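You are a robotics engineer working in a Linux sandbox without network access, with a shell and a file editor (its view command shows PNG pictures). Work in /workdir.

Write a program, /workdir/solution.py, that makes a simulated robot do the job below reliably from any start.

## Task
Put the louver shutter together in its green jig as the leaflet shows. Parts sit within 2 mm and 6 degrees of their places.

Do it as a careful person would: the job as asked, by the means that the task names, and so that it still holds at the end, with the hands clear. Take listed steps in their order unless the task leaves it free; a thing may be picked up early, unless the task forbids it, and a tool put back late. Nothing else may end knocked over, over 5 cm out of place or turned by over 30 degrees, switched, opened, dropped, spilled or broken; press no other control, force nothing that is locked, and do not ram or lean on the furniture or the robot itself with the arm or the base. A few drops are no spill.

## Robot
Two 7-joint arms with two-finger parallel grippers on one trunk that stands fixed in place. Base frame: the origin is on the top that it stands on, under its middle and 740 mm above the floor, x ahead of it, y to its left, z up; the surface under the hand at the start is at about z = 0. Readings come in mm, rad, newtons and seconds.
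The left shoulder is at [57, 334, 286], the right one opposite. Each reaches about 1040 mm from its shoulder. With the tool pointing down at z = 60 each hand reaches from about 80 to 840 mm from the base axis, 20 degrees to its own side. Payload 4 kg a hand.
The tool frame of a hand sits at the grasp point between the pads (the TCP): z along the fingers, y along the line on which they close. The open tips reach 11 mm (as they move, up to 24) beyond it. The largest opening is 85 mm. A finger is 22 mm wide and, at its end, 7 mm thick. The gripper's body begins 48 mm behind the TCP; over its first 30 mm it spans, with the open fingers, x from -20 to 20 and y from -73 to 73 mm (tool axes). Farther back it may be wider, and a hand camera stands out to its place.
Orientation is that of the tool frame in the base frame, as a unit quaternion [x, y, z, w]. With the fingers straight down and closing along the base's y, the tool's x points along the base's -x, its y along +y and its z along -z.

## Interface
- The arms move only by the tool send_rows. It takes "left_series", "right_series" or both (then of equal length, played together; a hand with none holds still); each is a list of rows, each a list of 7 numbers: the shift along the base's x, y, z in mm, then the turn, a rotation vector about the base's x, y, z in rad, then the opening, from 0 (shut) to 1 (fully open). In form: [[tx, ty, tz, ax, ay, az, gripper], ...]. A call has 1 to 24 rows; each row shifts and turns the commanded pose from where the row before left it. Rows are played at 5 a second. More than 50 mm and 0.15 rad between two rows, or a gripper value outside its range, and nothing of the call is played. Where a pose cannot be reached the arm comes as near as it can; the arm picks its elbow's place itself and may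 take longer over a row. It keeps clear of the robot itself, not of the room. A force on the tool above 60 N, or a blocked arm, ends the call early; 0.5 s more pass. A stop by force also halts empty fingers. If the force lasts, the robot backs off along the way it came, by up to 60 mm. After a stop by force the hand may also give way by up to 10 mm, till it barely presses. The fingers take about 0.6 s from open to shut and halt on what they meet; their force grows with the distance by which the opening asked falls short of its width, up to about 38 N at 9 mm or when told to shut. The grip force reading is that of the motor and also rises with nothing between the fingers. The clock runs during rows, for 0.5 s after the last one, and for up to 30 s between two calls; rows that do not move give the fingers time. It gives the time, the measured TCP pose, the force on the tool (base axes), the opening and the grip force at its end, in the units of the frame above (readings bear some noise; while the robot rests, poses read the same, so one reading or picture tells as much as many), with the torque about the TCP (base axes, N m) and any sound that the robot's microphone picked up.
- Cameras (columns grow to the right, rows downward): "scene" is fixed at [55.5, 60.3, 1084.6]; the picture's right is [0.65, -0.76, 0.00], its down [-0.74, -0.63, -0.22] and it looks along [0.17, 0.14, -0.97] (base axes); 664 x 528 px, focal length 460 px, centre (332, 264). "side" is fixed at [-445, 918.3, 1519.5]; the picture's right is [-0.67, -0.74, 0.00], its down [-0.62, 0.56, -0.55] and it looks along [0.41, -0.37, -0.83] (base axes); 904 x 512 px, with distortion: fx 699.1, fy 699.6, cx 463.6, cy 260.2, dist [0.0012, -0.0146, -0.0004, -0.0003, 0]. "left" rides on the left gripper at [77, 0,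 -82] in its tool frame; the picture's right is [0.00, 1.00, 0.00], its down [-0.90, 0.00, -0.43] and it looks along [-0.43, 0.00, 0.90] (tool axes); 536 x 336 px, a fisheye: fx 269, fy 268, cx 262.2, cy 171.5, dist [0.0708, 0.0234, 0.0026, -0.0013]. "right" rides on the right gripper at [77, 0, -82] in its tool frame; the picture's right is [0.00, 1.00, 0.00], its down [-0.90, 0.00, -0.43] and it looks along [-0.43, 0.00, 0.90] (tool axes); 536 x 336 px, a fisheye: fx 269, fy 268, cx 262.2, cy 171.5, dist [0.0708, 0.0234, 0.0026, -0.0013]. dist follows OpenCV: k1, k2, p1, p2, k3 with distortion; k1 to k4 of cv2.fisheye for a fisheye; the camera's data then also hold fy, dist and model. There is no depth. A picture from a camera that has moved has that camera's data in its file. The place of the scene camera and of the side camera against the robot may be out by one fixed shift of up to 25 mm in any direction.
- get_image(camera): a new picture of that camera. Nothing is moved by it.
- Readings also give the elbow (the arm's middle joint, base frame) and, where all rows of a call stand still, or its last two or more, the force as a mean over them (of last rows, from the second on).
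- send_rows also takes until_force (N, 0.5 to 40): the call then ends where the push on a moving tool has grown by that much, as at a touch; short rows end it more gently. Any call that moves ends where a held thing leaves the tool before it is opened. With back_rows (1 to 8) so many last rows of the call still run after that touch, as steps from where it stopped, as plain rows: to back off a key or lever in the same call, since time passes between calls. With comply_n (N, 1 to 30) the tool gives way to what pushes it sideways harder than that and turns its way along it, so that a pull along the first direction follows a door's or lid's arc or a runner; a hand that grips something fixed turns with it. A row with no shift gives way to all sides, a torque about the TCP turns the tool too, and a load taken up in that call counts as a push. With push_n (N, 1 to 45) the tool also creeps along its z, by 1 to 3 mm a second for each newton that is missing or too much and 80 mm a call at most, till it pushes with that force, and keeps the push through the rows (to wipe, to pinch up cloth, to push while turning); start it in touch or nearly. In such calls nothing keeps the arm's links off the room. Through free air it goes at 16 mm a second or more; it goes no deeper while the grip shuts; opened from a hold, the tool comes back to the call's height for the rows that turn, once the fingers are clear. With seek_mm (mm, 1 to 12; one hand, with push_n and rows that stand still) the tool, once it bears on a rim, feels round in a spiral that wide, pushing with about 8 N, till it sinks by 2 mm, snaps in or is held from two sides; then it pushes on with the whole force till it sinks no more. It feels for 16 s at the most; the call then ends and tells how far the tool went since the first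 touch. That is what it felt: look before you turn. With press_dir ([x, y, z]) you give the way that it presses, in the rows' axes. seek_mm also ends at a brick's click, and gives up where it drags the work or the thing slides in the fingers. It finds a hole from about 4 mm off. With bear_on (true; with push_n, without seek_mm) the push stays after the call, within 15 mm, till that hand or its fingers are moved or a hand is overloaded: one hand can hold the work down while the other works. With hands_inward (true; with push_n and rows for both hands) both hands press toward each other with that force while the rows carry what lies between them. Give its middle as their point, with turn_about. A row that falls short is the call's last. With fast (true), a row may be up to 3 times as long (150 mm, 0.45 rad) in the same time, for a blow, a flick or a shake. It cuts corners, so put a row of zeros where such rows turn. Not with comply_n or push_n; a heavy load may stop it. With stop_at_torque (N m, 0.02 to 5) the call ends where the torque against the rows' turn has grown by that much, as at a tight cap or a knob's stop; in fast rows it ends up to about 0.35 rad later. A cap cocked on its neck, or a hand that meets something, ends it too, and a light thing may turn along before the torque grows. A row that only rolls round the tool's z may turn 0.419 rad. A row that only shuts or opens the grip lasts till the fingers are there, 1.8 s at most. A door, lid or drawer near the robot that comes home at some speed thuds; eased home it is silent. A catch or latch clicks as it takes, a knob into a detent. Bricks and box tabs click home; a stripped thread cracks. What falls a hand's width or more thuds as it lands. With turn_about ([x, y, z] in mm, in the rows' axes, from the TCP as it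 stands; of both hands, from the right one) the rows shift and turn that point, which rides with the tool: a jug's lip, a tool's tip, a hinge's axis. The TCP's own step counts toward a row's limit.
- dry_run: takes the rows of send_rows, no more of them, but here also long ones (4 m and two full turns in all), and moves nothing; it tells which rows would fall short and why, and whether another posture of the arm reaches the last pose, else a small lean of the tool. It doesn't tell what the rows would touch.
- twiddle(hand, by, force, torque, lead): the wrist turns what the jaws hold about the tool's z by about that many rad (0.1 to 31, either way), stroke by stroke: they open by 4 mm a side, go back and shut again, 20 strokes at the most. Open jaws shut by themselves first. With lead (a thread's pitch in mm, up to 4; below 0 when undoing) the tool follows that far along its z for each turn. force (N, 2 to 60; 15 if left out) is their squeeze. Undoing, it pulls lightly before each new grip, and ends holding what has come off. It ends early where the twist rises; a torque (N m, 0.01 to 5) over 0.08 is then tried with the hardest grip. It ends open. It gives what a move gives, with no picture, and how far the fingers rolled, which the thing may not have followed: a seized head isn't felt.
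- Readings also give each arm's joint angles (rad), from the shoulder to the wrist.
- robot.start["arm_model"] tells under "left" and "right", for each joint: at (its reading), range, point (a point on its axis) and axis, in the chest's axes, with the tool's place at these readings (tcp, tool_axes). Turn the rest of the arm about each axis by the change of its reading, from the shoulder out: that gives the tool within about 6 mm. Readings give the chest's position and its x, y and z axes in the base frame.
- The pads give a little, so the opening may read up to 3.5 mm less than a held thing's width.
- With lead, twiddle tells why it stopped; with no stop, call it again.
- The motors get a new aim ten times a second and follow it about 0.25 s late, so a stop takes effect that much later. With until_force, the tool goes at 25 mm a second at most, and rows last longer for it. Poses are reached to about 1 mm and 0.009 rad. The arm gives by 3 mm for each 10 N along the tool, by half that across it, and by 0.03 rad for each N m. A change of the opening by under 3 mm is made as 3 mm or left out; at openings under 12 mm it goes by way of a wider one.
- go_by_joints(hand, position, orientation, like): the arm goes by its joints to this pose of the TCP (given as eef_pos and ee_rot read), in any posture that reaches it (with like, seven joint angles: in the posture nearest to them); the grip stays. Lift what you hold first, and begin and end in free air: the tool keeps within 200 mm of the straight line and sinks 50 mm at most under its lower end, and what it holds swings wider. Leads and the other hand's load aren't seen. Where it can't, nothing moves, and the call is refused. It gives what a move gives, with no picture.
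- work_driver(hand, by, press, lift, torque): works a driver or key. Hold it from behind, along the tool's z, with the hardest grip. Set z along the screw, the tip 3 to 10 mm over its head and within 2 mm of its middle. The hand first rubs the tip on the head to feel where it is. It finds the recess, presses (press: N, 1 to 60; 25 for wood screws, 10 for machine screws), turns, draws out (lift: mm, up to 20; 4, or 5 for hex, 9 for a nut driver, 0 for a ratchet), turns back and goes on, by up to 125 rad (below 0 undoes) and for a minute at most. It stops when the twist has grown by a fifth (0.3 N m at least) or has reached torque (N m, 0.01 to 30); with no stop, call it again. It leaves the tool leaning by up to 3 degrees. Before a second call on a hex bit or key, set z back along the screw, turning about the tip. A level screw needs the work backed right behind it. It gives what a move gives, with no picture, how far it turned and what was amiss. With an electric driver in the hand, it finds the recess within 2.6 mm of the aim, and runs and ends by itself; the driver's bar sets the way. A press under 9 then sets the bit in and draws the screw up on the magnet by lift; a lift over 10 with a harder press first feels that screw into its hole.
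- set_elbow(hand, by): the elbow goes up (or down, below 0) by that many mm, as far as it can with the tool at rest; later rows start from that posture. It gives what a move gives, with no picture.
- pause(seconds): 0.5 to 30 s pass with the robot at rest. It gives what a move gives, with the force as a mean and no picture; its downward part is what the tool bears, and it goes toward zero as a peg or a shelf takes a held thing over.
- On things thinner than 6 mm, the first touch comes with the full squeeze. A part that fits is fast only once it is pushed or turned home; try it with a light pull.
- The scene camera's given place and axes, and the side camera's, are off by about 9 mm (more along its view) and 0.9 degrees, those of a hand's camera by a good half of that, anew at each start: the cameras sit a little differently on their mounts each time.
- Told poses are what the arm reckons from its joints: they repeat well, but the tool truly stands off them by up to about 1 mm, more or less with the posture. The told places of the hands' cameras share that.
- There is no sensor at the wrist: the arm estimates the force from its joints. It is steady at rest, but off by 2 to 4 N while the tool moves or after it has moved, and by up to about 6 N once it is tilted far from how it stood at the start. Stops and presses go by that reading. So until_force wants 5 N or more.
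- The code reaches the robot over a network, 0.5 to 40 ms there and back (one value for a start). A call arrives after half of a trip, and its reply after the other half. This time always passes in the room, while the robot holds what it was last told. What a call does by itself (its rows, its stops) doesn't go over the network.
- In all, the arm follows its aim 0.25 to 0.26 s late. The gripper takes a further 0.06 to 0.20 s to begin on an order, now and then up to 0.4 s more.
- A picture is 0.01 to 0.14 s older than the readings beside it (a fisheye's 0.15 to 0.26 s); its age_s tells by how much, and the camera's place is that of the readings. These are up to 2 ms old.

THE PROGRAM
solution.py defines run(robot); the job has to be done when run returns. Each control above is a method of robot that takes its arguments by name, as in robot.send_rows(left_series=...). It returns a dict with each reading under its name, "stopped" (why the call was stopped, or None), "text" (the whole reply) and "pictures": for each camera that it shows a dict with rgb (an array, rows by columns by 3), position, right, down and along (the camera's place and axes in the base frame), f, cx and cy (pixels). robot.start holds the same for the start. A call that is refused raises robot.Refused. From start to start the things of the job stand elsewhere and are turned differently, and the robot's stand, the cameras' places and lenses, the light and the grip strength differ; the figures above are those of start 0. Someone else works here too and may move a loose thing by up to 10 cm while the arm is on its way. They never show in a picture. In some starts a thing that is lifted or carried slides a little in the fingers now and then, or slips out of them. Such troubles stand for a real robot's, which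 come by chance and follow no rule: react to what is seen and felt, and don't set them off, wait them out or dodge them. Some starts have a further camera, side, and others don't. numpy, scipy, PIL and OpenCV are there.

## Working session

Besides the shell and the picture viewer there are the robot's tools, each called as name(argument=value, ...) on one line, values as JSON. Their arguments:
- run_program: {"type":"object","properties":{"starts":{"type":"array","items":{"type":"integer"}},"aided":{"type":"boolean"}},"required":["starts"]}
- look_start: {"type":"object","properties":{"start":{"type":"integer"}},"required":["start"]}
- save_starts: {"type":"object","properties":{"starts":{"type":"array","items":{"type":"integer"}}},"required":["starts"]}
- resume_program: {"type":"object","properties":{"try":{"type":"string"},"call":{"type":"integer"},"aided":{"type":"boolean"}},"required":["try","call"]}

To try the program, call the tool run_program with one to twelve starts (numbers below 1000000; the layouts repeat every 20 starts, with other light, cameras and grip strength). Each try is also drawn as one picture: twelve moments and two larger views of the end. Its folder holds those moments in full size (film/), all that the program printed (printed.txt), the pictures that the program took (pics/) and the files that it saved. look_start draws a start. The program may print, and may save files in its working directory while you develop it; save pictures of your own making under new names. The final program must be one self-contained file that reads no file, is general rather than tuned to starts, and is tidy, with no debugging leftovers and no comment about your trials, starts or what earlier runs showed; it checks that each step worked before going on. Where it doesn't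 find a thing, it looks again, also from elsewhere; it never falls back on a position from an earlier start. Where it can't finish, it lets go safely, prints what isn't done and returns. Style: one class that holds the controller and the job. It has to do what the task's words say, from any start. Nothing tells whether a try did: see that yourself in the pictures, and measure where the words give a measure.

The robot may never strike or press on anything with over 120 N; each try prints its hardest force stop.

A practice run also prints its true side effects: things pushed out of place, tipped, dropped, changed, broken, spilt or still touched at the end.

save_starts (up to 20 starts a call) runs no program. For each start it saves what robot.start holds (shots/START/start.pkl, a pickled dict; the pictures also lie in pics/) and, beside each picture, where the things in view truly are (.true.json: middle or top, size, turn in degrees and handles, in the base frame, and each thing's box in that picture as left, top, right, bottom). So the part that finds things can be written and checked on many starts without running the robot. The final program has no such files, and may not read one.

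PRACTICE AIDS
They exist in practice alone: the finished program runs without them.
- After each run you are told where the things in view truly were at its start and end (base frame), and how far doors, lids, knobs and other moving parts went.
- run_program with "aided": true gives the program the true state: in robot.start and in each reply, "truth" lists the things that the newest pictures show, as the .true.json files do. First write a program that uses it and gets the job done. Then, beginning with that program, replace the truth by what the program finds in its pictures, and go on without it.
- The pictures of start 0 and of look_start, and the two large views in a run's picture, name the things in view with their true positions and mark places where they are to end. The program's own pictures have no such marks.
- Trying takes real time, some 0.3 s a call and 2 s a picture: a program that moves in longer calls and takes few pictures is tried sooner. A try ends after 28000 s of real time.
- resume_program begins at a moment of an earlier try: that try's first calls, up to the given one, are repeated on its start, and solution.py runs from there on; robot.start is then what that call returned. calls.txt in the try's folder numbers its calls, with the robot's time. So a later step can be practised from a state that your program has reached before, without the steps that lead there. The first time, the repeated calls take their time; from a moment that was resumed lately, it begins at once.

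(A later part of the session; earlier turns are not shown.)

run_program(starts=[1,3,6,7,8,11], aided=true)

```text
start 1: the program ran to its end; ended at 816 s after 525 calls; force stops 0; side effects: none; picture: runs/022_start1/film.png
truly, at the start (base frame, mm): hinge stile middle [379.0, 398.0, 14.0], turned -178.0 degrees; plain stile middle [486.0, 472.0, 14.0], turned -4.0 degrees; shutter rail middle [419.0, -162.0, 14.0], turned 4.0 degrees; cover strip middle [393.0, 536.0, 5.0], turned 1.0 degrees; shutter rail middle [554.0, -214.0, 14.0], turned 139.0 degrees; cover strip middle [295.0, 620.0, 5.0], turned 168.0 degrees; corner peg middle [430.0, -40.0, 19.0], turned -44.0 degrees; corner peg middle [111.0, -21.0, 19.0], turned 143.0 degrees; corner peg middle [355.0, -31.0, 19.0], turned -152.0 degrees; corner peg middle [315.0, -16.0, 19.0], turned 136.0 degrees; louver slat middle [302.0, -76.0, 22.0], turned -90.0 degrees; louver slat middle [302.0, -104.0, 22.0], turned -90.0 degrees; louver slat middle [302.0, -132.0, 22.0], turned -90.0 degrees; louver slat middle [302.0, -160.0, 22.0], turned -90.0 degrees; louver slat middle [302.0, -188.0, 22.0], turned -90.0 degrees; louver slat middle [302.0, -216.0, 22.0], turned -90.0 degrees
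truly, at the end (base frame, mm): hinge stile middle [256.0, 170.0, 26.0], turned -90.0 degrees; plain stile middle [415.0, 170.0, 26.0], turned -90.0 degrees; shutter rail middle [337.0, 300.0, 26.0], turned -90.0 degrees; cover strip middle [416.0, 169.0, 45.0], turned -90.0 degrees; shutter rail middle [337.0, 39.0, 26.0], turned 90.0 degrees; cover strip middle [258.0, 171.0, 45.0], turned 90.0 degrees; corner peg middle [415.0, 299.0, 34.0], turned 17.0 degrees; corner peg middle [415.0, 39.0, 34.0], turned 101.0 degrees; corner peg middle [259.0, 40.0, 34.0], turned -100.0 degrees; corner peg middle [259.0, 300.0, 34.0], turned 148.0 degrees; louver slat middle [338.0, 256.0, 28.0], turned -90.0 degrees; louver slat middle [338.0, 227.0, 28.0], turned -90.0 degrees; louver slat middle [338.0, 198.0, 28.0], turned -90.0 degrees; louver slat middle [338.0, 169.0, 28.0], turned -90.0 degrees; louver slat middle [337.0, 140.0, 28.0], turned -90.0 degrees; louver slat middle [338.0, 111.0, 28.0], turned -90.0 degrees
The shutter is together.
calls 525 real 477 cpu 69 robot t 815.8

start 3: the program ran to its end; ended at 1171 s after 799 calls; force stops 0; side effects: none; picture: runs/022_start3/film.png
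truly, at the start (base frame, mm): hinge stile middle [335.0, 257.0, 14.0], turned -177.0 degrees; plain stile middle [306.0, 343.0, 14.0], turned 178.0 degrees; shutter rail middle [445.0, -295.0, 14.0], turned 1.0 degrees; cover strip middle [308.0, 415.0, 5.0], turned 1.0 degrees; shutter rail middle [515.0, -327.0, 14.0], turned -3.0 degrees; cover strip middle [330.0, 515.0, 5.0], turned 12.0 degrees; corner peg middle [515.0, 141.0, 19.0], turned -10.0 degrees; corner peg middle [654.0, -231.0, 19.0], turned -62.0 degrees; corner peg middle [507.0, -185.0, 19.0], turned 98.0 degrees; corner peg middle [395.0, -353.0, 19.0], turned 39.0 degrees; louver slat middle [302.0, -226.0, 22.0], turned -90.0 degrees; louver slat middle [302.0, -254.0, 22.0], turned -90.0 degrees; louver slat middle [302.0, -282.0, 22.0], turned -90.0 degrees; louver slat middle [302.0, -310.0, 22.0], turned -90.0 degrees; louver slat middle [302.0, -338.0, 22.0], turned -90.0 degrees; louver slat middle [302.0, -366.0, 22.0], turned -90.0 degrees
truly, at the end (base frame, mm): hinge stile middle [256.0, 20.0, 26.0], turned -90.0 degrees; plain stile middle [415.0, 20.0, 26.0], turned -90.0 degrees; shutter rail middle [337.0, 150.0, 26.0], turned -90.0 degrees; cover strip middle [308.0, 415.0, 5.0], turned 1.0 degrees; shutter rail middle [338.0, -110.0, 26.0], turned -90.0 degrees; cover strip middle [330.0, 515.0, 5.0], turned 12.0 degrees; corner peg middle [259.0, 150.0, 34.0], turned 11.0 degrees; corner peg middle [416.0, 150.0, 34.0], turned 172.0 degrees; corner peg middle [259.0, -110.0, 34.0], turned 33.0 degrees; corner peg middle [416.0, -110.0, 34.0], turned 107.0 degrees; louver slat middle [337.0, 107.0, 28.0], turned -90.0 degrees; louver slat middle [337.0, 78.0, 28.0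], turned -90.0 degrees; louver slat middle [337.0, 49.0, 28.0], turned -90.0 degrees; louver slat middle [337.0, 20.0, 28.0], turned -90.0 degrees; louver slat middle [368.0, -165.0, 3.0], turned -90.0 degrees; louver slat middle [380.0, -181.0, 8.0], turned 90.0 degrees
hinge stile: the hinge stile is not where it was
MISHAP at call 90 right (333.6 252.7 78.0 | -180.0 0.3 2.9) {'hinge stile'}
slat 5: it is not in its place
MISHAP at call 466 right (342.2 -58.5 99.7 | 180.0 0.0 4.2) {'slat'}
slat 5: it does not go in
MISHAP at call 543 right (346.6 -58.8 82.8 | -140.0 14.9 12.9) {'slat'}
slat 5: it does not go in
MISHAP at call 614 right (343.4 -55.5 81.8 | -139.4 15.2 12.8) {'slat'}
slat 5: it does not go in
MISHAP at call 690 right (341.7 -57.6 83.4 | -141.4 11.9 9.9) {'slat'}
slat 5: it does not go in
MISHAP at call 775 right (346.0 -56.4 85.0 | -140.4 10.2 8.6) {'slat'}
slat 5: the slat is not where it was
MISHAP at call 796 right (385.8 -180.5 82.2 | -180.0 13.7 0.1) {'slat'}
Giving up: slat 5 could not be put in.
Not done: slat 5, slat 6, slat 7, cover 1, cover 2
calls 799 real 692 cpu 91 robot t 1171.1

start 6: the program ran to its end; ended at 488 s after 276 calls; force stops 0; side effects: none; picture: runs/022_start6/film.png
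truly, at the start (base frame, mm): hinge stile middle [339.0, 154.0, 14.0], turned -180.0 degrees; plain stile middle [303.0, 237.0, 14.0], turned 179.0 degrees; shutter rail middle [423.0, -413.0, 14.0], turned 1.0 degrees; cover strip middle [271.0, 446.0, 5.0], turned -169.0 degrees; shutter rail middle [501.0, -398.0, 14.0], turned 4.0 degrees; cover strip middle [558.0, 330.0, 5.0], turned -10.0 degrees; corner peg middle [512.0, -50.0, 19.0], turned -48.0 degrees; corner peg middle [484.0, 39.0, 19.0], turned 82.0 degrees; corner peg middle [392.0, -287.0, 19.0], turned 70.0 degrees; corner peg middle [530.0, 40.0, 19.0], turned -82.0 degrees; louver slat middle [302.0, -326.0, 22.0], turned -90.0 degrees; louver slat middle [302.0, -354.0, 22.0], turned -90.0 degrees; louver slat middle [302.0, -382.0, 22.0], turned -90.0 degrees; louver slat middle [302.0, -410.0, 22.0], turned -90.0 degrees; louver slat middle [302.0, -438.0, 22.0], turned -90.0 degrees; louver slat middle [302.0, -466.0, 22.0], turned -90.0 degrees
truly, at the end (base frame, mm): hinge stile middle [315.0, 129.0, 17.0], turned 176.0 degrees; plain stile middle [303.0, 237.0, 14.0], turned 179.0 degrees; shutter rail middle [423.0, -413.0, 14.0], turned 1.0 degrees; cover strip middle [271.0, 446.0, 5.0], turned -169.0 degrees; shutter rail middle [501.0, -398.0, 14.0], turned 4.0 degrees; cover strip middle [558.0, 330.0, 5.0], turned -10.0 degrees; corner peg middle [512.0, -50.0, 19.0], turned -48.0 degrees; corner peg middle [484.0, 39.0, 19.0], turned 82.0 degrees; corner peg middle [392.0, -287.0, 19.0], turned 70.0 degrees; corner peg middle [530.0, 40.0, 19.0], turned -82.0 degrees; louver slat middle [302.0, -326.0, 22.0], turned -90.0 degrees; louver slat middle [302.0, -354.0,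 22.0], turned -90.0 degrees; louver slat middle [302.0, -382.0, 22.0], turned -90.0 degrees; louver slat middle [302.0, -410.0, 22.0], turned -90.0 degrees; louver slat middle [302.0, -438.0, 22.0], turned -90.0 degrees; louver slat middle [302.0, -466.0, 22.0], turned -90.0 degrees
hinge stile: the hinge stile did not come up: stopped in row 4 (right hand): the held thing left the tool; the commanded pose is now the measured one
MISHAP at call 72 right (343.4 150.1 84.4 | -179.6 12.0 0.2) {'hinge stile'}
hinge stile: the right hand did not get through: stopped in row 5 (right hand): the held thing left the tool; the commanded pose is now the measured one
MISHAP at call 94 right (312.8 68.0 83.2 | -179.8 11.9 32.8) {'hinge stile'}
hinge stile: no hinge stile is to be seen
MISHAP at call 148 right (330.2 -680.0 320.3 | -179.8 0.2 -44.8) {'hinge stile'}
hinge stile: no hinge stile is to be seen
MISHAP at call 192 right (380.3 -550.2 320.6 | 179.9 0.1 -114.7) {'hinge stile'}
hinge stile: no hinge stile is to be seen
MISHAP at call 235 right (359.9 -619.5 320.0 | 180.0 0.0 -79.8) {'hinge stile'}
hinge stile: no hinge stile is to be seen
MISHAP at call 273 right (329.6 -680.2 320.0 | -180.0 0.3 -44.9) {'hinge stile'}
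Giving up: hinge stile could not be put in.
Not done: hinge stile, plain stile, rail 1, rail 2, peg 1, peg 2, peg 3, peg 4, slat 1, slat 2, slat 3, slat 4, slat 5, slat 6, slat 7, cover 1, cover 2
calls 276 real 307 cpu 73 robot t 487.8

start 7: the program ran to its end; ended at 876 s after 454 calls; force stops 0; side effects: none; picture: runs/022_start7/film.png
truly, at the start (base frame, mm): hinge stile middle [240.0, 230.0, 14.0], turned -169.0 degrees; plain stile middle [338.0, 316.0, 14.0], turned 180.0 degrees; shutter rail middle [432.0, -308.0, 14.0], turned 1.0 degrees; cover strip middle [470.0, 389.0, 5.0], turned 6.0 degrees; shutter rail middle [503.0, -351.0, 14.0], turned -1.0 degrees; cover strip middle [439.0, 493.0, 5.0], turned 10.0 degrees; corner peg middle [469.0, 29.0, 19.0], turned -77.0 degrees; corner peg middle [518.0, 109.0, 19.0], turned -77.0 degrees; corner peg middle [453.0, -184.0, 19.0], turned 112.0 degrees; corner peg middle [630.0, -310.0, 19.0], turned 146.0 degrees; louver slat middle [302.0, -226.0, 22.0], turned -90.0 degrees; louver slat middle [302.0, -254.0, 22.0], turned -90.0 degrees; louver slat middle [302.0, -282.0, 22.0], turned -90.0 degrees; louver slat middle [302.0, -310.0, 22.0], turned -90.0 degrees; louver slat middle [302.0, -338.0, 22.0], turned -90.0 degrees; louver slat middle [302.0, -366.0, 22.0], turned -90.0 degrees
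truly, at the end (base frame, mm): hinge stile middle [256.0, 20.0, 26.0], turned -90.0 degrees; plain stile middle [415.0, 20.0, 26.0], turned -90.0 degrees; shutter rail middle [432.0, -308.0, 14.0], turned 1.0 degrees; cover strip middle [470.0, 389.0, 5.0], turned 6.0 degrees; shutter rail middle [503.0, -351.0, 14.0], turned -1.0 degrees; cover strip middle [439.0, 493.0, 5.0], turned 10.0 degrees; corner peg middle [469.0, 29.0, 19.0], turned -77.0 degrees; corner peg middle [518.0, 109.0, 19.0], turned -77.0 degrees; corner peg middle [453.0, -184.0, 19.0], turned 112.0 degrees; corner peg middle [630.0, -310.0, 19.0], turned 146.0 degrees; louver slat middle [302.0, -226.0, 22.0], turned -90.0 degrees; louver slat middle [302.0, -254.0, 22.0], turned -90.0 degrees; louver slat middle [302.0, -282.0, 22.0], turned -90.0 degrees; louver slat middle [302.0, -310.0, 22.0], turned -90.0 degrees; louver slat middle [302.0, -338.0, 22.0], turned -90.0 degrees; louver slat middle [302.0, -366.0, 22.0], turned -90.0 degrees
hinge stile: the hinge stile is not where it was
MISHAP at call 91 right (243.8 229.3 79.0 | 179.9 12.0 11.0) {'hinge stile', 'rail', 'slat', 'peg'}
hinge stile: no hinge stile is to be seen
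MISHAP at call 146 right (379.9 -549.8 319.5 | 179.8 -0.0 -114.8) {'hinge stile', 'rail', 'slat', 'peg'}
rail 1: no rail is to be seen
MISHAP at call 231 left (415.8 24.8 99.5 | -179.9 0.1 90.3) {'rail', 'slat', 'peg'}
rail 1: no rail is to be seen
MISHAP at call 283 right (330.5 -680.1 320.1 | -179.7 -0.0 -45.0) {'rail', 'slat', 'peg'}
rail 1: no rail is to be seen
MISHAP at call 327 right (379.5 -550.8 319.6 | 179.9 0.1 -115.1) {'rail', 'slat', 'peg'}
rail 1: no rail is to be seen
MISHAP at call 370 right (361.3 -620.2 319.8 | 180.0 0.0 -79.9) {'rail', 'slat', 'peg'}
rail 1: no rail is to be seen
MISHAP at call 408 right (330.4 -679.9 320.3 | 179.9 0.3 -45.0) {'rail', 'slat', 'peg'}
rail 1: no rail is to be seen
MISHAP at call 452 right (380.3 -549.7 319.6 | 180.0 0.2 -115.0) {'rail', 'slat', 'peg'}
Giving up: rail 1 could not be put in.
Not done: rail 1, rail 2, peg 1, peg 2, peg 3, peg 4, slat 1, slat 2, slat 3, slat 4, slat 5, slat 6, slat 7, cover 1, cover 2
calls 454 real 556 cpu 205 robot t 875.5

start 8: the program ran to its end; ended at 1284 s after 872 calls; force stops 0; side effects: none; picture: runs/022_start8/film.png
truly, at the start (base frame, mm): hinge stile middle [362.0, 149.0, 14.0], turned -173.0 degrees; plain stile middle [268.0, 232.0, 14.0], turned 179.0 degrees; shutter rail middle [415.0, -384.0, 14.0], turned -5.0 degrees; cover strip middle [377.0, 290.0, 5.0], turned 0.0 degrees; shutter rail middle [560.0, -412.0, 14.0], turned 169.0 degrees; cover strip middle [302.0, 385.0, 5.0], turned 172.0 degrees; corner peg middle [482.0, 214.0, 19.0], turned -24.0 degrees; corner peg middle [462.0, -91.0, 19.0], turned -33.0 degrees; corner peg middle [209.0, -229.0, 19.0], turned 158.0 degrees; corner peg middle [464.0, -135.0, 19.0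], turned -6.0 degrees; louver slat middle [302.0, -326.0, 22.0], turned -90.0 degrees; louver slat middle [302.0, -354.0, 22.0], turned -90.0 degrees; louver slat middle [302.0, -382.0, 22.0], turned -90.0 degrees; louver slat middle [302.0, -410.0, 22.0], turned -90.0 degrees; louver slat middle [302.0, -438.0, 22.0], turned -90.0 degrees; louver slat middle [302.0, -466.0, 22.0], turned -90.0 degrees
truly, at the end (base frame, mm): hinge stile middle [256.0, -80.0, 26.0], turned -90.0 degrees; plain stile middle [415.0, -80.0, 26.0], turned -90.0 degrees; shutter rail middle [338.0, 50.0, 26.0], turned 90.0 degrees; cover strip middle [416.0, -82.0, 45.0], turned 90.0 degrees; shutter rail middle [337.0, -211.0, 26.0], turned 90.0 degrees; cover strip middle [259.0, -80.0, 45.0], turned 90.0 degrees; corner peg middle [416.0, 49.0, 34.0], turned -77.0 degrees; corner peg middle [259.0, 50.0, 34.0], turned 11.0 degrees; corner peg middle [259.0, -211.0, 34.0], turned 56.0 degrees; corner peg middle [415.0, -211.0, 34.0], turned -79.0 degrees; louver slat middle [337.0, 6.0, 28.0], turned -90.0 degrees; louver slat middle [337.0, -23.0, 28.0], turned -90.0 degrees; louver slat middle [338.0, -52.0, 28.0], turned -90.0 degrees; louver slat middle [338.0, -81.0, 28.0], turned -90.0 degrees; louver slat middle [337.0, -110.0, 28.0], turned -90.0 degrees; louver slat middle [338.0, -139.0, 28.0], turned -90.0 degrees
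plain stile: the right hand did not get through: stopped in row 7 (right hand): the held thing left the tool; the commanded pose is now the measured one
MISHAP at call 87 right (324.3 111.4 87.6 | -180.0 -0.3 33.6) {'plain stile'}
peg 1: the peg is not where it was
MISHAP at call 188 right (462.1 -92.8 80.2 | 180.0 -0.2 23.8) {'peg'}
slat 2: it does not go in
MISHAP at call 374 right (337.8 -70.5 84.1 | -139.7 5.9 5.7) {'slat'}
slat 2: it does not go in
MISHAP at call 459 right (337.5 -70.4 83.5 | -140.2 5.8 4.9) {'slat'}
cover 1: the fingers met something beside the cover
MISHAP at call 711 right (315.5 292.1 31.8 | 179.7 12.1 -179.9) {'cover'}
cover 1: it does not go in
MISHAP at call 763 right (414.5 -18.7 87.1 | 179.8 16.9 89.9) {'cover'}
cover 1: the cover did not come up: stopped in row 5 (right hand): the held thing left the tool; the commanded pose is now the measured one
MISHAP at call 790 right (389.4 134.5 82.3 | -179.7 -0.1 0.2) {'cover'}
cover 1: the cover did not come up: stopped in row 4 (right hand): the held thing left the tool; the commanded pose is now the measured one
MISHAP at call 811 right (282.0 137.6 69.0 | -179.7 0.2 173.5) {'cover'}
The shutter is together.
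calls 872 real 751 cpu 85 robot t 1284.4

start 11: the program ran to its end; ended at 927 s after 600 calls; force stops 0; side effects: none; picture: runs/022_start11/film.png
truly, at the start (base frame, mm): hinge stile middle [247.0, 180.0, 14.0], turned -178.0 degrees; plain stile middle [258.0, 258.0, 14.0], turned -172.0 degrees; shutter rail middle [378.0, -437.0, 14.0], turned 167.0 degrees; cover strip middle [270.0, 338.0, 5.0], turned -179.0 degrees; shutter rail middle [561.0, -377.0, 14.0], turned 41.0 degrees; cover strip middle [372.0, 432.0, 5.0], turned -11.0 degrees; corner peg middle [452.0, -35.0, 19.0], turned 84.0 degrees; corner peg middle [418.0, 27.0, 19.0], turned -56.0 degrees; corner peg middle [446.0, 25.0, 19.0], turned -161.0 degrees; corner peg middle [93.0, -75.0, 19.0], turned -176.0 degrees; louver slat middle [252.0, -276.0, 22.0], turned -90.0 degrees; louver slat middle [252.0, -304.0, 22.0], turned -90.0 degrees; louver slat middle [252.0, -332.0, 22.0], turned -90.0 degrees; louver slat middle [252.0, -360.0, 22.0], turned -90.0 degrees; louver slat middle [252.0, -388.0, 22.0], turned -90.0 degrees; louver slat middle [252.0, -416.0, 22.0], turned -90.0 degrees
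truly, at the end (base frame, mm): hinge stile middle [206.0, -29.0, 26.0], turned -90.0 degrees; plain stile middle [366.0, -30.0, 26.0], turned -90.0 degrees; shutter rail middle [287.0, 100.0, 26.0], turned -90.0 degrees; cover strip middle [365.0, -29.0, 45.0], turned 90.0 degrees; shutter rail middle [288.0, -160.0, 26.0], turned 90.0 degrees; cover strip middle [209.0, -28.0, 45.0], turned -90.0 degrees; corner peg middle [209.0, -159.0, 34.0], turned 34.0 degrees; corner peg middle [209.0, 101.0, 34.0], turned -11.0 degrees; corner peg middle [365.0, 100.0, 34.0], turned -121.0 degrees; corner peg middle [366.0, -160.0, 34.0], turned 34.0 degrees; louver slat middle [287.0, 57.0, 28.0], turned -90.0 degrees; louver slat middle [287.0, 28.0, 28.0], turned -90.0 degrees; louver slat middle [286.0, -1.0, 28.0], turned -90.0 degrees; louver slat middle [287.0, -30.0, 28.0], turned -90.0 degrees; louver slat middle [287.0, -59.0, 28.0], turned -90.0 degrees; louver slat middle [287.0, -88.0, 28.0], turned -90.0 degrees
peg 1: the left hand did not get through: stopped in row 1 (left hand): the held thing left the tool; the commanded pose is now the measured one
MISHAP at call 178 left (94.4 -80.8 87.6 | -179.7 15.0 -79.3) {'peg'}
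peg 2: the peg is not where it was
MISHAP at call 221 right (453.7 -28.6 82.5 | 179.9 15.0 86.6) {'peg'}
peg 2: the peg did not come up: stopped in row 3 (right hand): the held thing left the tool; the commanded pose is now the measured one
MISHAP at call 243 right (453.2 -29.2 87.8 | 179.9 14.8 86.7) {'peg'}
The shutter is together.
calls 600 real 515 cpu 76 robot t 927.3
```

```bash
cd /workdir && grep -n "" runs/022_start3/log.txt | sed -n '1,45p' | cut -c1-220; echo ......; grep -n -A22 "^slat 4 call" runs/022_start3/log.txt | cut -c1-220; grep -n -A40 "^slat 5 call" runs/022_start3/log.txt | sed -n '12,60p' | cut -c1-220
```

```text
1:  elbow 11 [-22.  18. -32.  85.   9.  79.  50.] [-0.7  1.3 -0.2  0.   0.   0. ]
2:  elbow 33 [ 39.  30. -19. 100.  12.  52. -12.] [ 0.24 -0.25 -0.4  -0.   -0.   -0.01]
3:  elbow 30 [ 40.  26. -17.  95.   8.  61. 102.] [ 0.14 -0.45  0.8  -0.01  0.   -0.  ]
4:jig (336.8 20.0 12.0 | 0.0 0.0 0.0) leaflet (550.9 19.7 6.0 | -0.0 30.0 0.0) 0.9 ['(-1.1 -4.4 5.2 | -0.2 0.6 0.0)', '(-0.6 6.0 11.0 | -0.3 0.2 -0.4)']
5:   seen full rack (301.9 -304.4 -0.0 | -0.0 -0.0 0.2) [0.5]
6:  found peg (394.6 -353.7 19.0 | 0.0 -0.0 110.7) 0.94 True
7:  found peg (515.2 141.5 19.0 | -0.0 -0.0 53.1) 0.94 True
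8:  found peg (507.2 -185.6 19.0 | -0.0 0.0 114.1) 0.91 True
9:  found peg (653.9 -231.2 19.0 | 0.0 -0.0 166.6) 0.91 True
10:  found cover (329.1 515.4 4.5 | -0.0 -0.0 12.2) 0.89 True
11:  found cover (307.5 415.0 4.5 | -0.0 0.0 1.2) 0.87 True
12:  found plain stile (305.1 343.1 14.0 | 0.0 -0.0 177.6) 0.84 True
13:  found rail (444.6 -295.3 14.0 | 0.0 -0.0 91.1) 0.84 True
14:  found hinge stile (334.6 254.3 14.1 | -0.0 0.0 -177.0) 0.84 True
15:  found rail (515.3 -327.6 14.0 | -0.0 -0.0 86.6) 0.83 True
16:  elbow 20 [-26.  20.  39.  83. -13.  81.  20.] [-1.1  0.5 -0.7  0.  -0.  -0. ]
17:  elbow 10 [-27.  20.  36.  83. -12.  81.  19.] [ 0.2  0.5 -0.1 -0.   0.  -0. ]
18:hinge stile call 86 right direct cost 0.6 0.2 0.4 grip (-0.0 0.0 15.2 | 180.0 0.0 180.0) 44 44 0 cpu 0.0
19:  look 0.11 (329.7 251.0 14.2 | -0.0 0.0 -174.8) moved [-4.8 -3.2  0. ] 
20:hinge stile: the hinge stile is not where it was
21:MISHAP at call 90 right (333.6 252.7 78.0 | -180.0 0.3 2.9) {'hinge stile'}
22:  elbow 20 [ 60.  53. -14.  44.  11.  84. 105.] [ 0.   0.3  0.2 -0.  -0.  -0. ]
23:  found hinge stile (397.1 291.6 14.0 | -0.0 -0.0 -174.8) 0.88 True
24:hinge stile call 102 right direct cost 9.2 6.5 1.5 grip (30.0 0.0 22.2 | 180.0 0.0 -0.0) 38 44 0 cpu 0.4
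25:  look 0.79 (397.3 291.6 14.0 | 0.0 0.0 -174.8) moved [0.2 0.1 0. ] true-est [-0.  -0.6 -0. ] tilt 0
26:  gripped 34.0 21.6 [0.0, 0.0, 0.3] (0.4 -0.2 0.5 | 0.1 -0.1 -0.0)
27:  elbow 39 [  74.   32.   23.  119.  -22.   34. -125.] [ 0.75 -0.95  0.47 -0.    0.    0.01]
28:  in hand 0.87 (0.1 0.1 -3.2 | 0.9 -3.4 -0.0) 34.0 true-est [-0.4  0.3 -1.1] tilt 3
29:   [118] stopped in row 15 (right hand): the force on the tool changed by as much as was asked; the
30:  insert (-0.6 -0.9 17.0 | -0.1 -0.0 0.1) -> (-0.3 -0.1 4.2 | 0.2 0.2 -0.0) [0.1, 0.6, 2.9]
31:  in hand 0.89 (0.3 0.0 0.6 | 0.6 1.2 0.1) 34.0 true-est [-0.8  0.1 -0.6] tilt 2
32:   [125] stopped in row 17 (right hand): the force on the tool changed by as much as was asked; the
33:  insert (0.4 -0.4 19.7 | -0.1 0.2 0.1) -> (0.2 0.2 4.7 | -0.0 0.5 0.1) [-0.3, 0.1, 1.2]
34:  in hand 0.89 (-0.2 -0.3 0.6 | 0.2 1.0 0.1) 34.0 true-est [-1.1  0.3 -0.2] tilt 2
35:  insert (-0.1 0.3 19.2 | -0.1 0.0 0.2) -> (0.4 0.2 1.0 | -0.0 -0.1 0.2) [-0.9, -0.4, 6.9]
36:  in hand 0.89 (-0.1 0.2 -0.1 | 0.1 -0.1 -0.2) 34.0 true-est [-0.3 -0.5  0.1] tilt 2
37:  confirm 0.88 (0.1 0.2 0.7 | 0.0 0.1 0.1) true-est [-0.2  0.7 -0.8] tilt 0
38:plain stile call 140 left direct cost 2.2 0.6 0.9 grip (-4.8 -0.0 17.0 | -180.0 12.0 -180.0) 44 44 0 cpu 0.1
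39:  look 0.84 (304.5 342.5 14.1 | -0.0 -0.0 177.5) moved [-0.1 -0.3  0. ] true-est [-1.5 -0.6 -0.1] tilt 0
40:  gripped 34.0 21.5 [0.1, 0.1, 0.9] (-0.5 -0.4 0.4 | -0.2 -0.1 -0.1)
41:  in hand 0.9 (-0.9 0.6 1.2 | -0.1 -0.1 -0.1) 34.0 true-est [ 0.  -0.1 -0.8] tilt 0
42:  insert (0.1 -0.1 20.7 | -0.1 -0.3 -0.1) -> (0.2 0.6 0.9 | -0.1 0.1 -0.1) [-1.7, 1.2, 2.9]
43:  in hand 0.91 (-0.1 -0.0 -0.3 | -0.0 -0.0 0.0) 34.0 true-est [-0.1 -0.4 -0.6] tilt 0
44:  elbow 21 [  53.   36.   19.   99.  -16.   47. -117.] [ 0.2   0.4  -0.3  -0.    0.01  0.  ]
45:  confirm 0.91 (0.2 0.5 1.0 | 0.3 0.1 -0.0) true-est [-0.2 -0.3 -1. ] tilt 0
......
121:slat 4 call 404 right direct cost 0.3 0.1 0.1 grip (5.9 0.0 26.3 | 180.0 14.0 -0.0) 15.6 15.6 9 cpu 0.0
122-  look 0.82 (302.1 -310.6 22.1 | -0.0 -0.0 0.0) moved [ 0.3 -0.1 -0. ] true-est [-0.1  0.6 -0.1] tilt 90
123-  gripped 6.0 21.5 [-1.1, 1.2, 1.9] (-0.4 0.3 0.9 | 0.2 -0.0 -0.2)
124-  in hand 0.85 (0.0 -0.3 1.1 | 1.2 0.4 -0.2) 6.0 true-est [ 0.7  0.5 -0.2] tilt 49
125-  insert (-2.7 -0.1 48.5 | 0.1 5.9 0.1) -> (-3.0 -0.3 27.7 | 0.2 5.9 0.2) [-0.3, 0.8, 5.5]
126-  insert (1.2 -0.3 28.0 | -0.1 2.7 0.0) -> (0.8 0.2 22.8 | -0.1 2.4 -0.1) [-3.9, 0.6, 6.6]
127-  insert (0.1 -0.1 23.1 | -0.1 -0.1 0.1) -> (-0.6 0.0 10.0 | -0.1 -0.0 -0.0) [-1.6, 2.5, 4.5]
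128-  in hand 0.83 (0.7 0.1 0.2 | -0.2 0.0 0.1) 6.0 true-est [ 0.1  0.  -1.1] tilt 50
129-  elbow 11 [ 63.  31.  23. 111. -18.  41. -25.] [ 0.    0.6   0.    0.01 -0.   -0.  ]
130-  confirm 0.81 (0.1 -1.6 -0.3 | -0.9 -0.1 -0.1) true-est [0.  0.8 1. ] tilt 50
131-slat 5 call 433 right direct cost 0.3 0.1 0.1 grip (5.9 0.0 26.3 | 180.0 14.0 -0.0) 15.6 15.6 9 cpu 0.0
132-  look 0.85 (302.3 -338.5 22.1 | -0.0 -0.0 0.0) moved [ 0.4  0.  -0. ] true-est [-0.3  0.5 -0.1] tilt 90
133-  gripped 6.0 20.9 [-0.1, 0.5, 2.1] (-1.2 0.1 0.2 | -0.2 0.1 0.2)
134-  in hand 0.84 (0.2 -0.4 -3.3 | 0.2 0.8 -0.2) 6.0 true-est [ 0.8 -0.1 -0. ] tilt 50
135-  insert (-3.1 -0.4 44.2 | -0.3 5.9 -0.0) -> (-2.9 0.1 28.5 | -0.2 5.9 0.2) [-0.9, 0.1, 0.9]
136-  insert (0.9 -0.2 28.7 | -0.2 3.0 -0.1) -> (0.5 0.2 23.0 | 0.0 2.8 -0.2) [-1.7, 2.9, 5.3]
137-  insert (0.3 0.2 23.2 | 0.0 0.1 -0.4) -> (-0.0 0.5 9.0 | 0.2 0.1 -0.2) [-0.1, 1.0, 3.5]
138-  in hand 0.86 (0.3 -0.4 0.7 | 0.1 -0.3 0.1) 6.0 true-est [-0.3  0.2 -0.9] tilt 49
139-  elbow 13 [ 60.  29.  23. 115. -17.  40. -22.] [ 0.6  0.1 -0.3  0.   0.  -0. ]
140-  confirm 0.83 (0.1 -1.6 -1.9 | -0.8 -0.1 -0.2) true-est [0.  1.6 1.9] tilt 50
141-slat 5: it is not in its place
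142-MISHAP at call 466 right (342.2 -58.5 99.7 | 180.0 0.0 4.2) {'slat'}
143-   seen slat (320.7 -266.8 22.0 | -0.0 0.0 89.3) [0.63]
142-MISHAP at call 466 right (342.2 -58.5 99.7 | 180.0 0.0 4.2) {'slat'}
143-   seen slat (320.7 -266.8 22.0 | -0.0 0.0 89.3) [0.63]
144-   seen slat (332.2 104.3 13.0 | -0.0 0.0 -0.4) [0.66]
145-  found slat (332.2 104.3 13.0 | -0.0 0.0 -0.4) 0.66 True
146-  found slat (320.7 -266.8 22.0 | -0.0 0.0 89.3) 0.63 False
147:slat 5 call 477 right direct cost 1.3 0.1 0.1 grip (5.9 0.0 26.3 | 180.0 14.0 -0.0) 15.6 15.6 9 cpu 0.3
148-  look 0.85 (301.8 -366.7 22.1 | -0.0 -0.0 -0.0) moved [-0.1 -0.2 -0. ] true-est [ 0.2  0.7 -0.1] tilt 90
149-  gripped 6.0 20.3 [-0.6, 2.0, 1.9] (-0.0 -0.2 -0.1 | 0.1 0.2 -0.3)
150-  in hand 0.8 (-0.3 -0.3 1.5 | 1.5 -1.1 -0.2) 6.0 true-est [ 0.5  0.6 -1.8] tilt 49
151-  insert (-3.4 -0.4 48.9 | -0.1 6.0 0.1) -> (-3.9 -0.3 29.4 | 0.2 5.8 0.1) [-2.8, -1.1, 6.8]
152-   [495] stopped in row 6 (right hand): the force on the tool changed by as much as was asked; the 
153-  insert (0.4 -0.1 29.2 | -0.3 2.8 0.0) -> (0.4 -0.0 26.6 | -0.1 2.7 0.1) [-0.8, 0.1, 4.3]
154-  in hand 0.76 (-0.2 0.1 -1.5 | 0.0 -2.0 0.0) 6.0 true-est [0.4 0.1 0.9] tilt 51
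155-  insert (2.9 -0.8 47.3 | 0.1 -5.9 0.2) -> (3.6 -0.7 29.4 | 0.3 -5.4 -0.2) [-1.1, -2.5, 6.1]
156-  insert (-1.0 -0.1 29.2 | -0.4 -2.5 0.1) -> (-1.3 0.1 24.9 | -0.2 -2.2 0.2) [-1.0, -1.1, 8.5]
157-  in hand 0.77 (0.6 0.2 2.2 | 0.3 1.0 -0.1) 6.0 true-est [ 0.4 -0.3 -1.8] tilt 51
158-  insert (-3.1 -0.3 46.4 | -0.2 6.3 -0.1) -> (-3.8 0.0 30.0 | -0.0 6.1 0.0) [-1.9, 0.0, 5.6]
159-   [523] stopped in row 7 (right hand): the force on the tool changed by as much as was asked; the 
160-  insert (1.7 -0.6 31.5 | 0.1 2.8 0.1) -> (0.9 0.2 28.8 | -0.0 2.6 -0.1) [-1.5, 1.7, 4.8]
161-  in hand 0.74 (-0.2 -0.1 -1.8 | -0.2 -3.8 -0.1) 6.0 true-est [ 0.5 -0.2  0.5] tilt 51
162-  insert (3.2 -0.4 46.9 | 0.2 -6.5 -0.0) -> (3.3 0.3 30.3 | 0.3 -6.1 -0.1) [0.0, -0.7, 5.3]
163-  insert (-1.1 -0.4 30.7 | 0.2 -2.9 -0.1) -> (-0.8 -0.2 24.4 | 0.3 -2.8 0.1) [-1.1, -1.3, 10.1]
164-   [541] stopped in row 6 (right hand): the force on the tool changed by as much as was asked; the 
165-  insert (-0.1 0.3 23.8 | 0.3 -0.2 0.1) -> (-0.1 0.1 23.8 | 0.5 0.1 0.0) [-0.8, 3.0, 5.3]
166-slat 5: it does not go in
167-MISHAP at call 543 right (346.6 -58.8 82.8 | -140.0 14.9 12.9) {'slat'}
168:slat 5 call 560 right direct cost 1.2 0.0 0.1 grip (5.9 0.0 26.3 | 180.0 14.0 0.0) 15.6 15.6 9 cpu 0.2
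169-  look 0.84 (380.8 -181.0 13.0 | -0.0 -0.0 0.3) moved [ 0.8 -1.  -0. ] true-est [0.2 1.  0. ] tilt 90
170-  gripped 6.0 21.1 [-1.1, -0.1, 1.5] (-0.0 -0.1 0.1 | -0.3 -0.0 0.4)
171-  in hand 0.84 (0.2 -0.2 -0.1 | 0.7 0.2 -0.2) 6.0 true-est [ 0.6 -0.3  0.3] tilt 49
172-  insert (-3.3 -0.3 46.8 | -0.2 6.2 -0.1) -> (-3.9 0.3 30.5 | -0.1 5.9 -0.2) [-2.2, -2.6, 5.8]
173-   [579] stopped in row 7 (right hand): the force on the tool changed by as much as was asked; the 
174-  insert (1.2 -0.1 30.8 | 0.0 2.7 -0.1) -> (0.3 0.0 27.0 | -0.2 3.3 0.1) [-3.3, 0.7, 3.4]
175-  in hand 0.7 (0.9 0.1 2.2 | 0.5 -5.8 0.1) 6.0 true-est [-0.6  0.3 -1.4] tilt 50
176-  insert (2.6 -0.0 48.4 | 0.1 -5.9 0.2) -> (3.0 -0.1 29.8 | 0.2 -5.5 0.1) [0.1, -1.2, 6.4]
177-   [591] stopped in row 7 (right hand): the force on the tool changed by as much as was asked; the 
178-  insert (-0.7 0.1 29.9 | -0.1 -3.1 -0.1) -> (-0.7 0.1 26.8 | -0.2 -3.1 0.0) [-0.9, 1.3, 3.3]
179-  in hand 0.64 (1.0 0.2 3.0 | 0.6 -0.2 0.1) 6.0 true-est [-1.4 -0.  -4.5] tilt 51
180-   [599] stopped in row 19 (right hand): the force on the tool changed by as much as was asked; the
181-  insert (-2.9 -0.0 52.3 | -0.1 6.2 -0.1) -> (-5.1 0.3 31.5 | 0.1 6.5 -0.0) [-3.8, 1.3, 3.4]
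182-  in hand 0.75 (-1.4 -0.9 -3.1 | -1.2 -3.4 -0.0) 6.0 true-est [ 0.3  0.8 -0.7] tilt 52
183-  insert (2.5 0.1 49.3 | 0.1 -5.8 0.0) -> (2.9 0.3 30.3 | 0.2 -5.5 -0.1) [0.6, -1.5, 5.8]
184-  insert (-1.6 -0.2 29.8 | -0.3 -3.1 0.1) -> (-0.7 -0.0 25.0 | -0.3 -2.8 0.3) [-1.1, -3.0, 8.0]
185-slat 5: it does not go in
186-MISHAP at call 614 right (343.4 -55.5 81.8 | -139.4 15.2 12.8) {'slat'}
187:slat 5 call 631 right direct cost 1.2 0.0 0.1 grip (5.9 -0.0 26.3 | 180.0 14.0 0.0) 15.6 15.6 9 cpu 0.2
188-  look 0.86 (381.4 -179.8 13.0 | -0.0 -0.0 0.1) moved [ 1.4  0.2 -0. ] true-est [0.6 0.8 0. ] tilt 90
189-  gripped 6.0 21.1 [-0.7, 0.1, 3.7] (-0.5 -0.1 0.4 | 0.1 0.1 -0.1)
190-  in hand 0.7 (0.8 -0.4 0.8 | 1.2 -0.1 -0.1) 6.0 true-est [-0.4  0.5 -1. ] tilt 49
```

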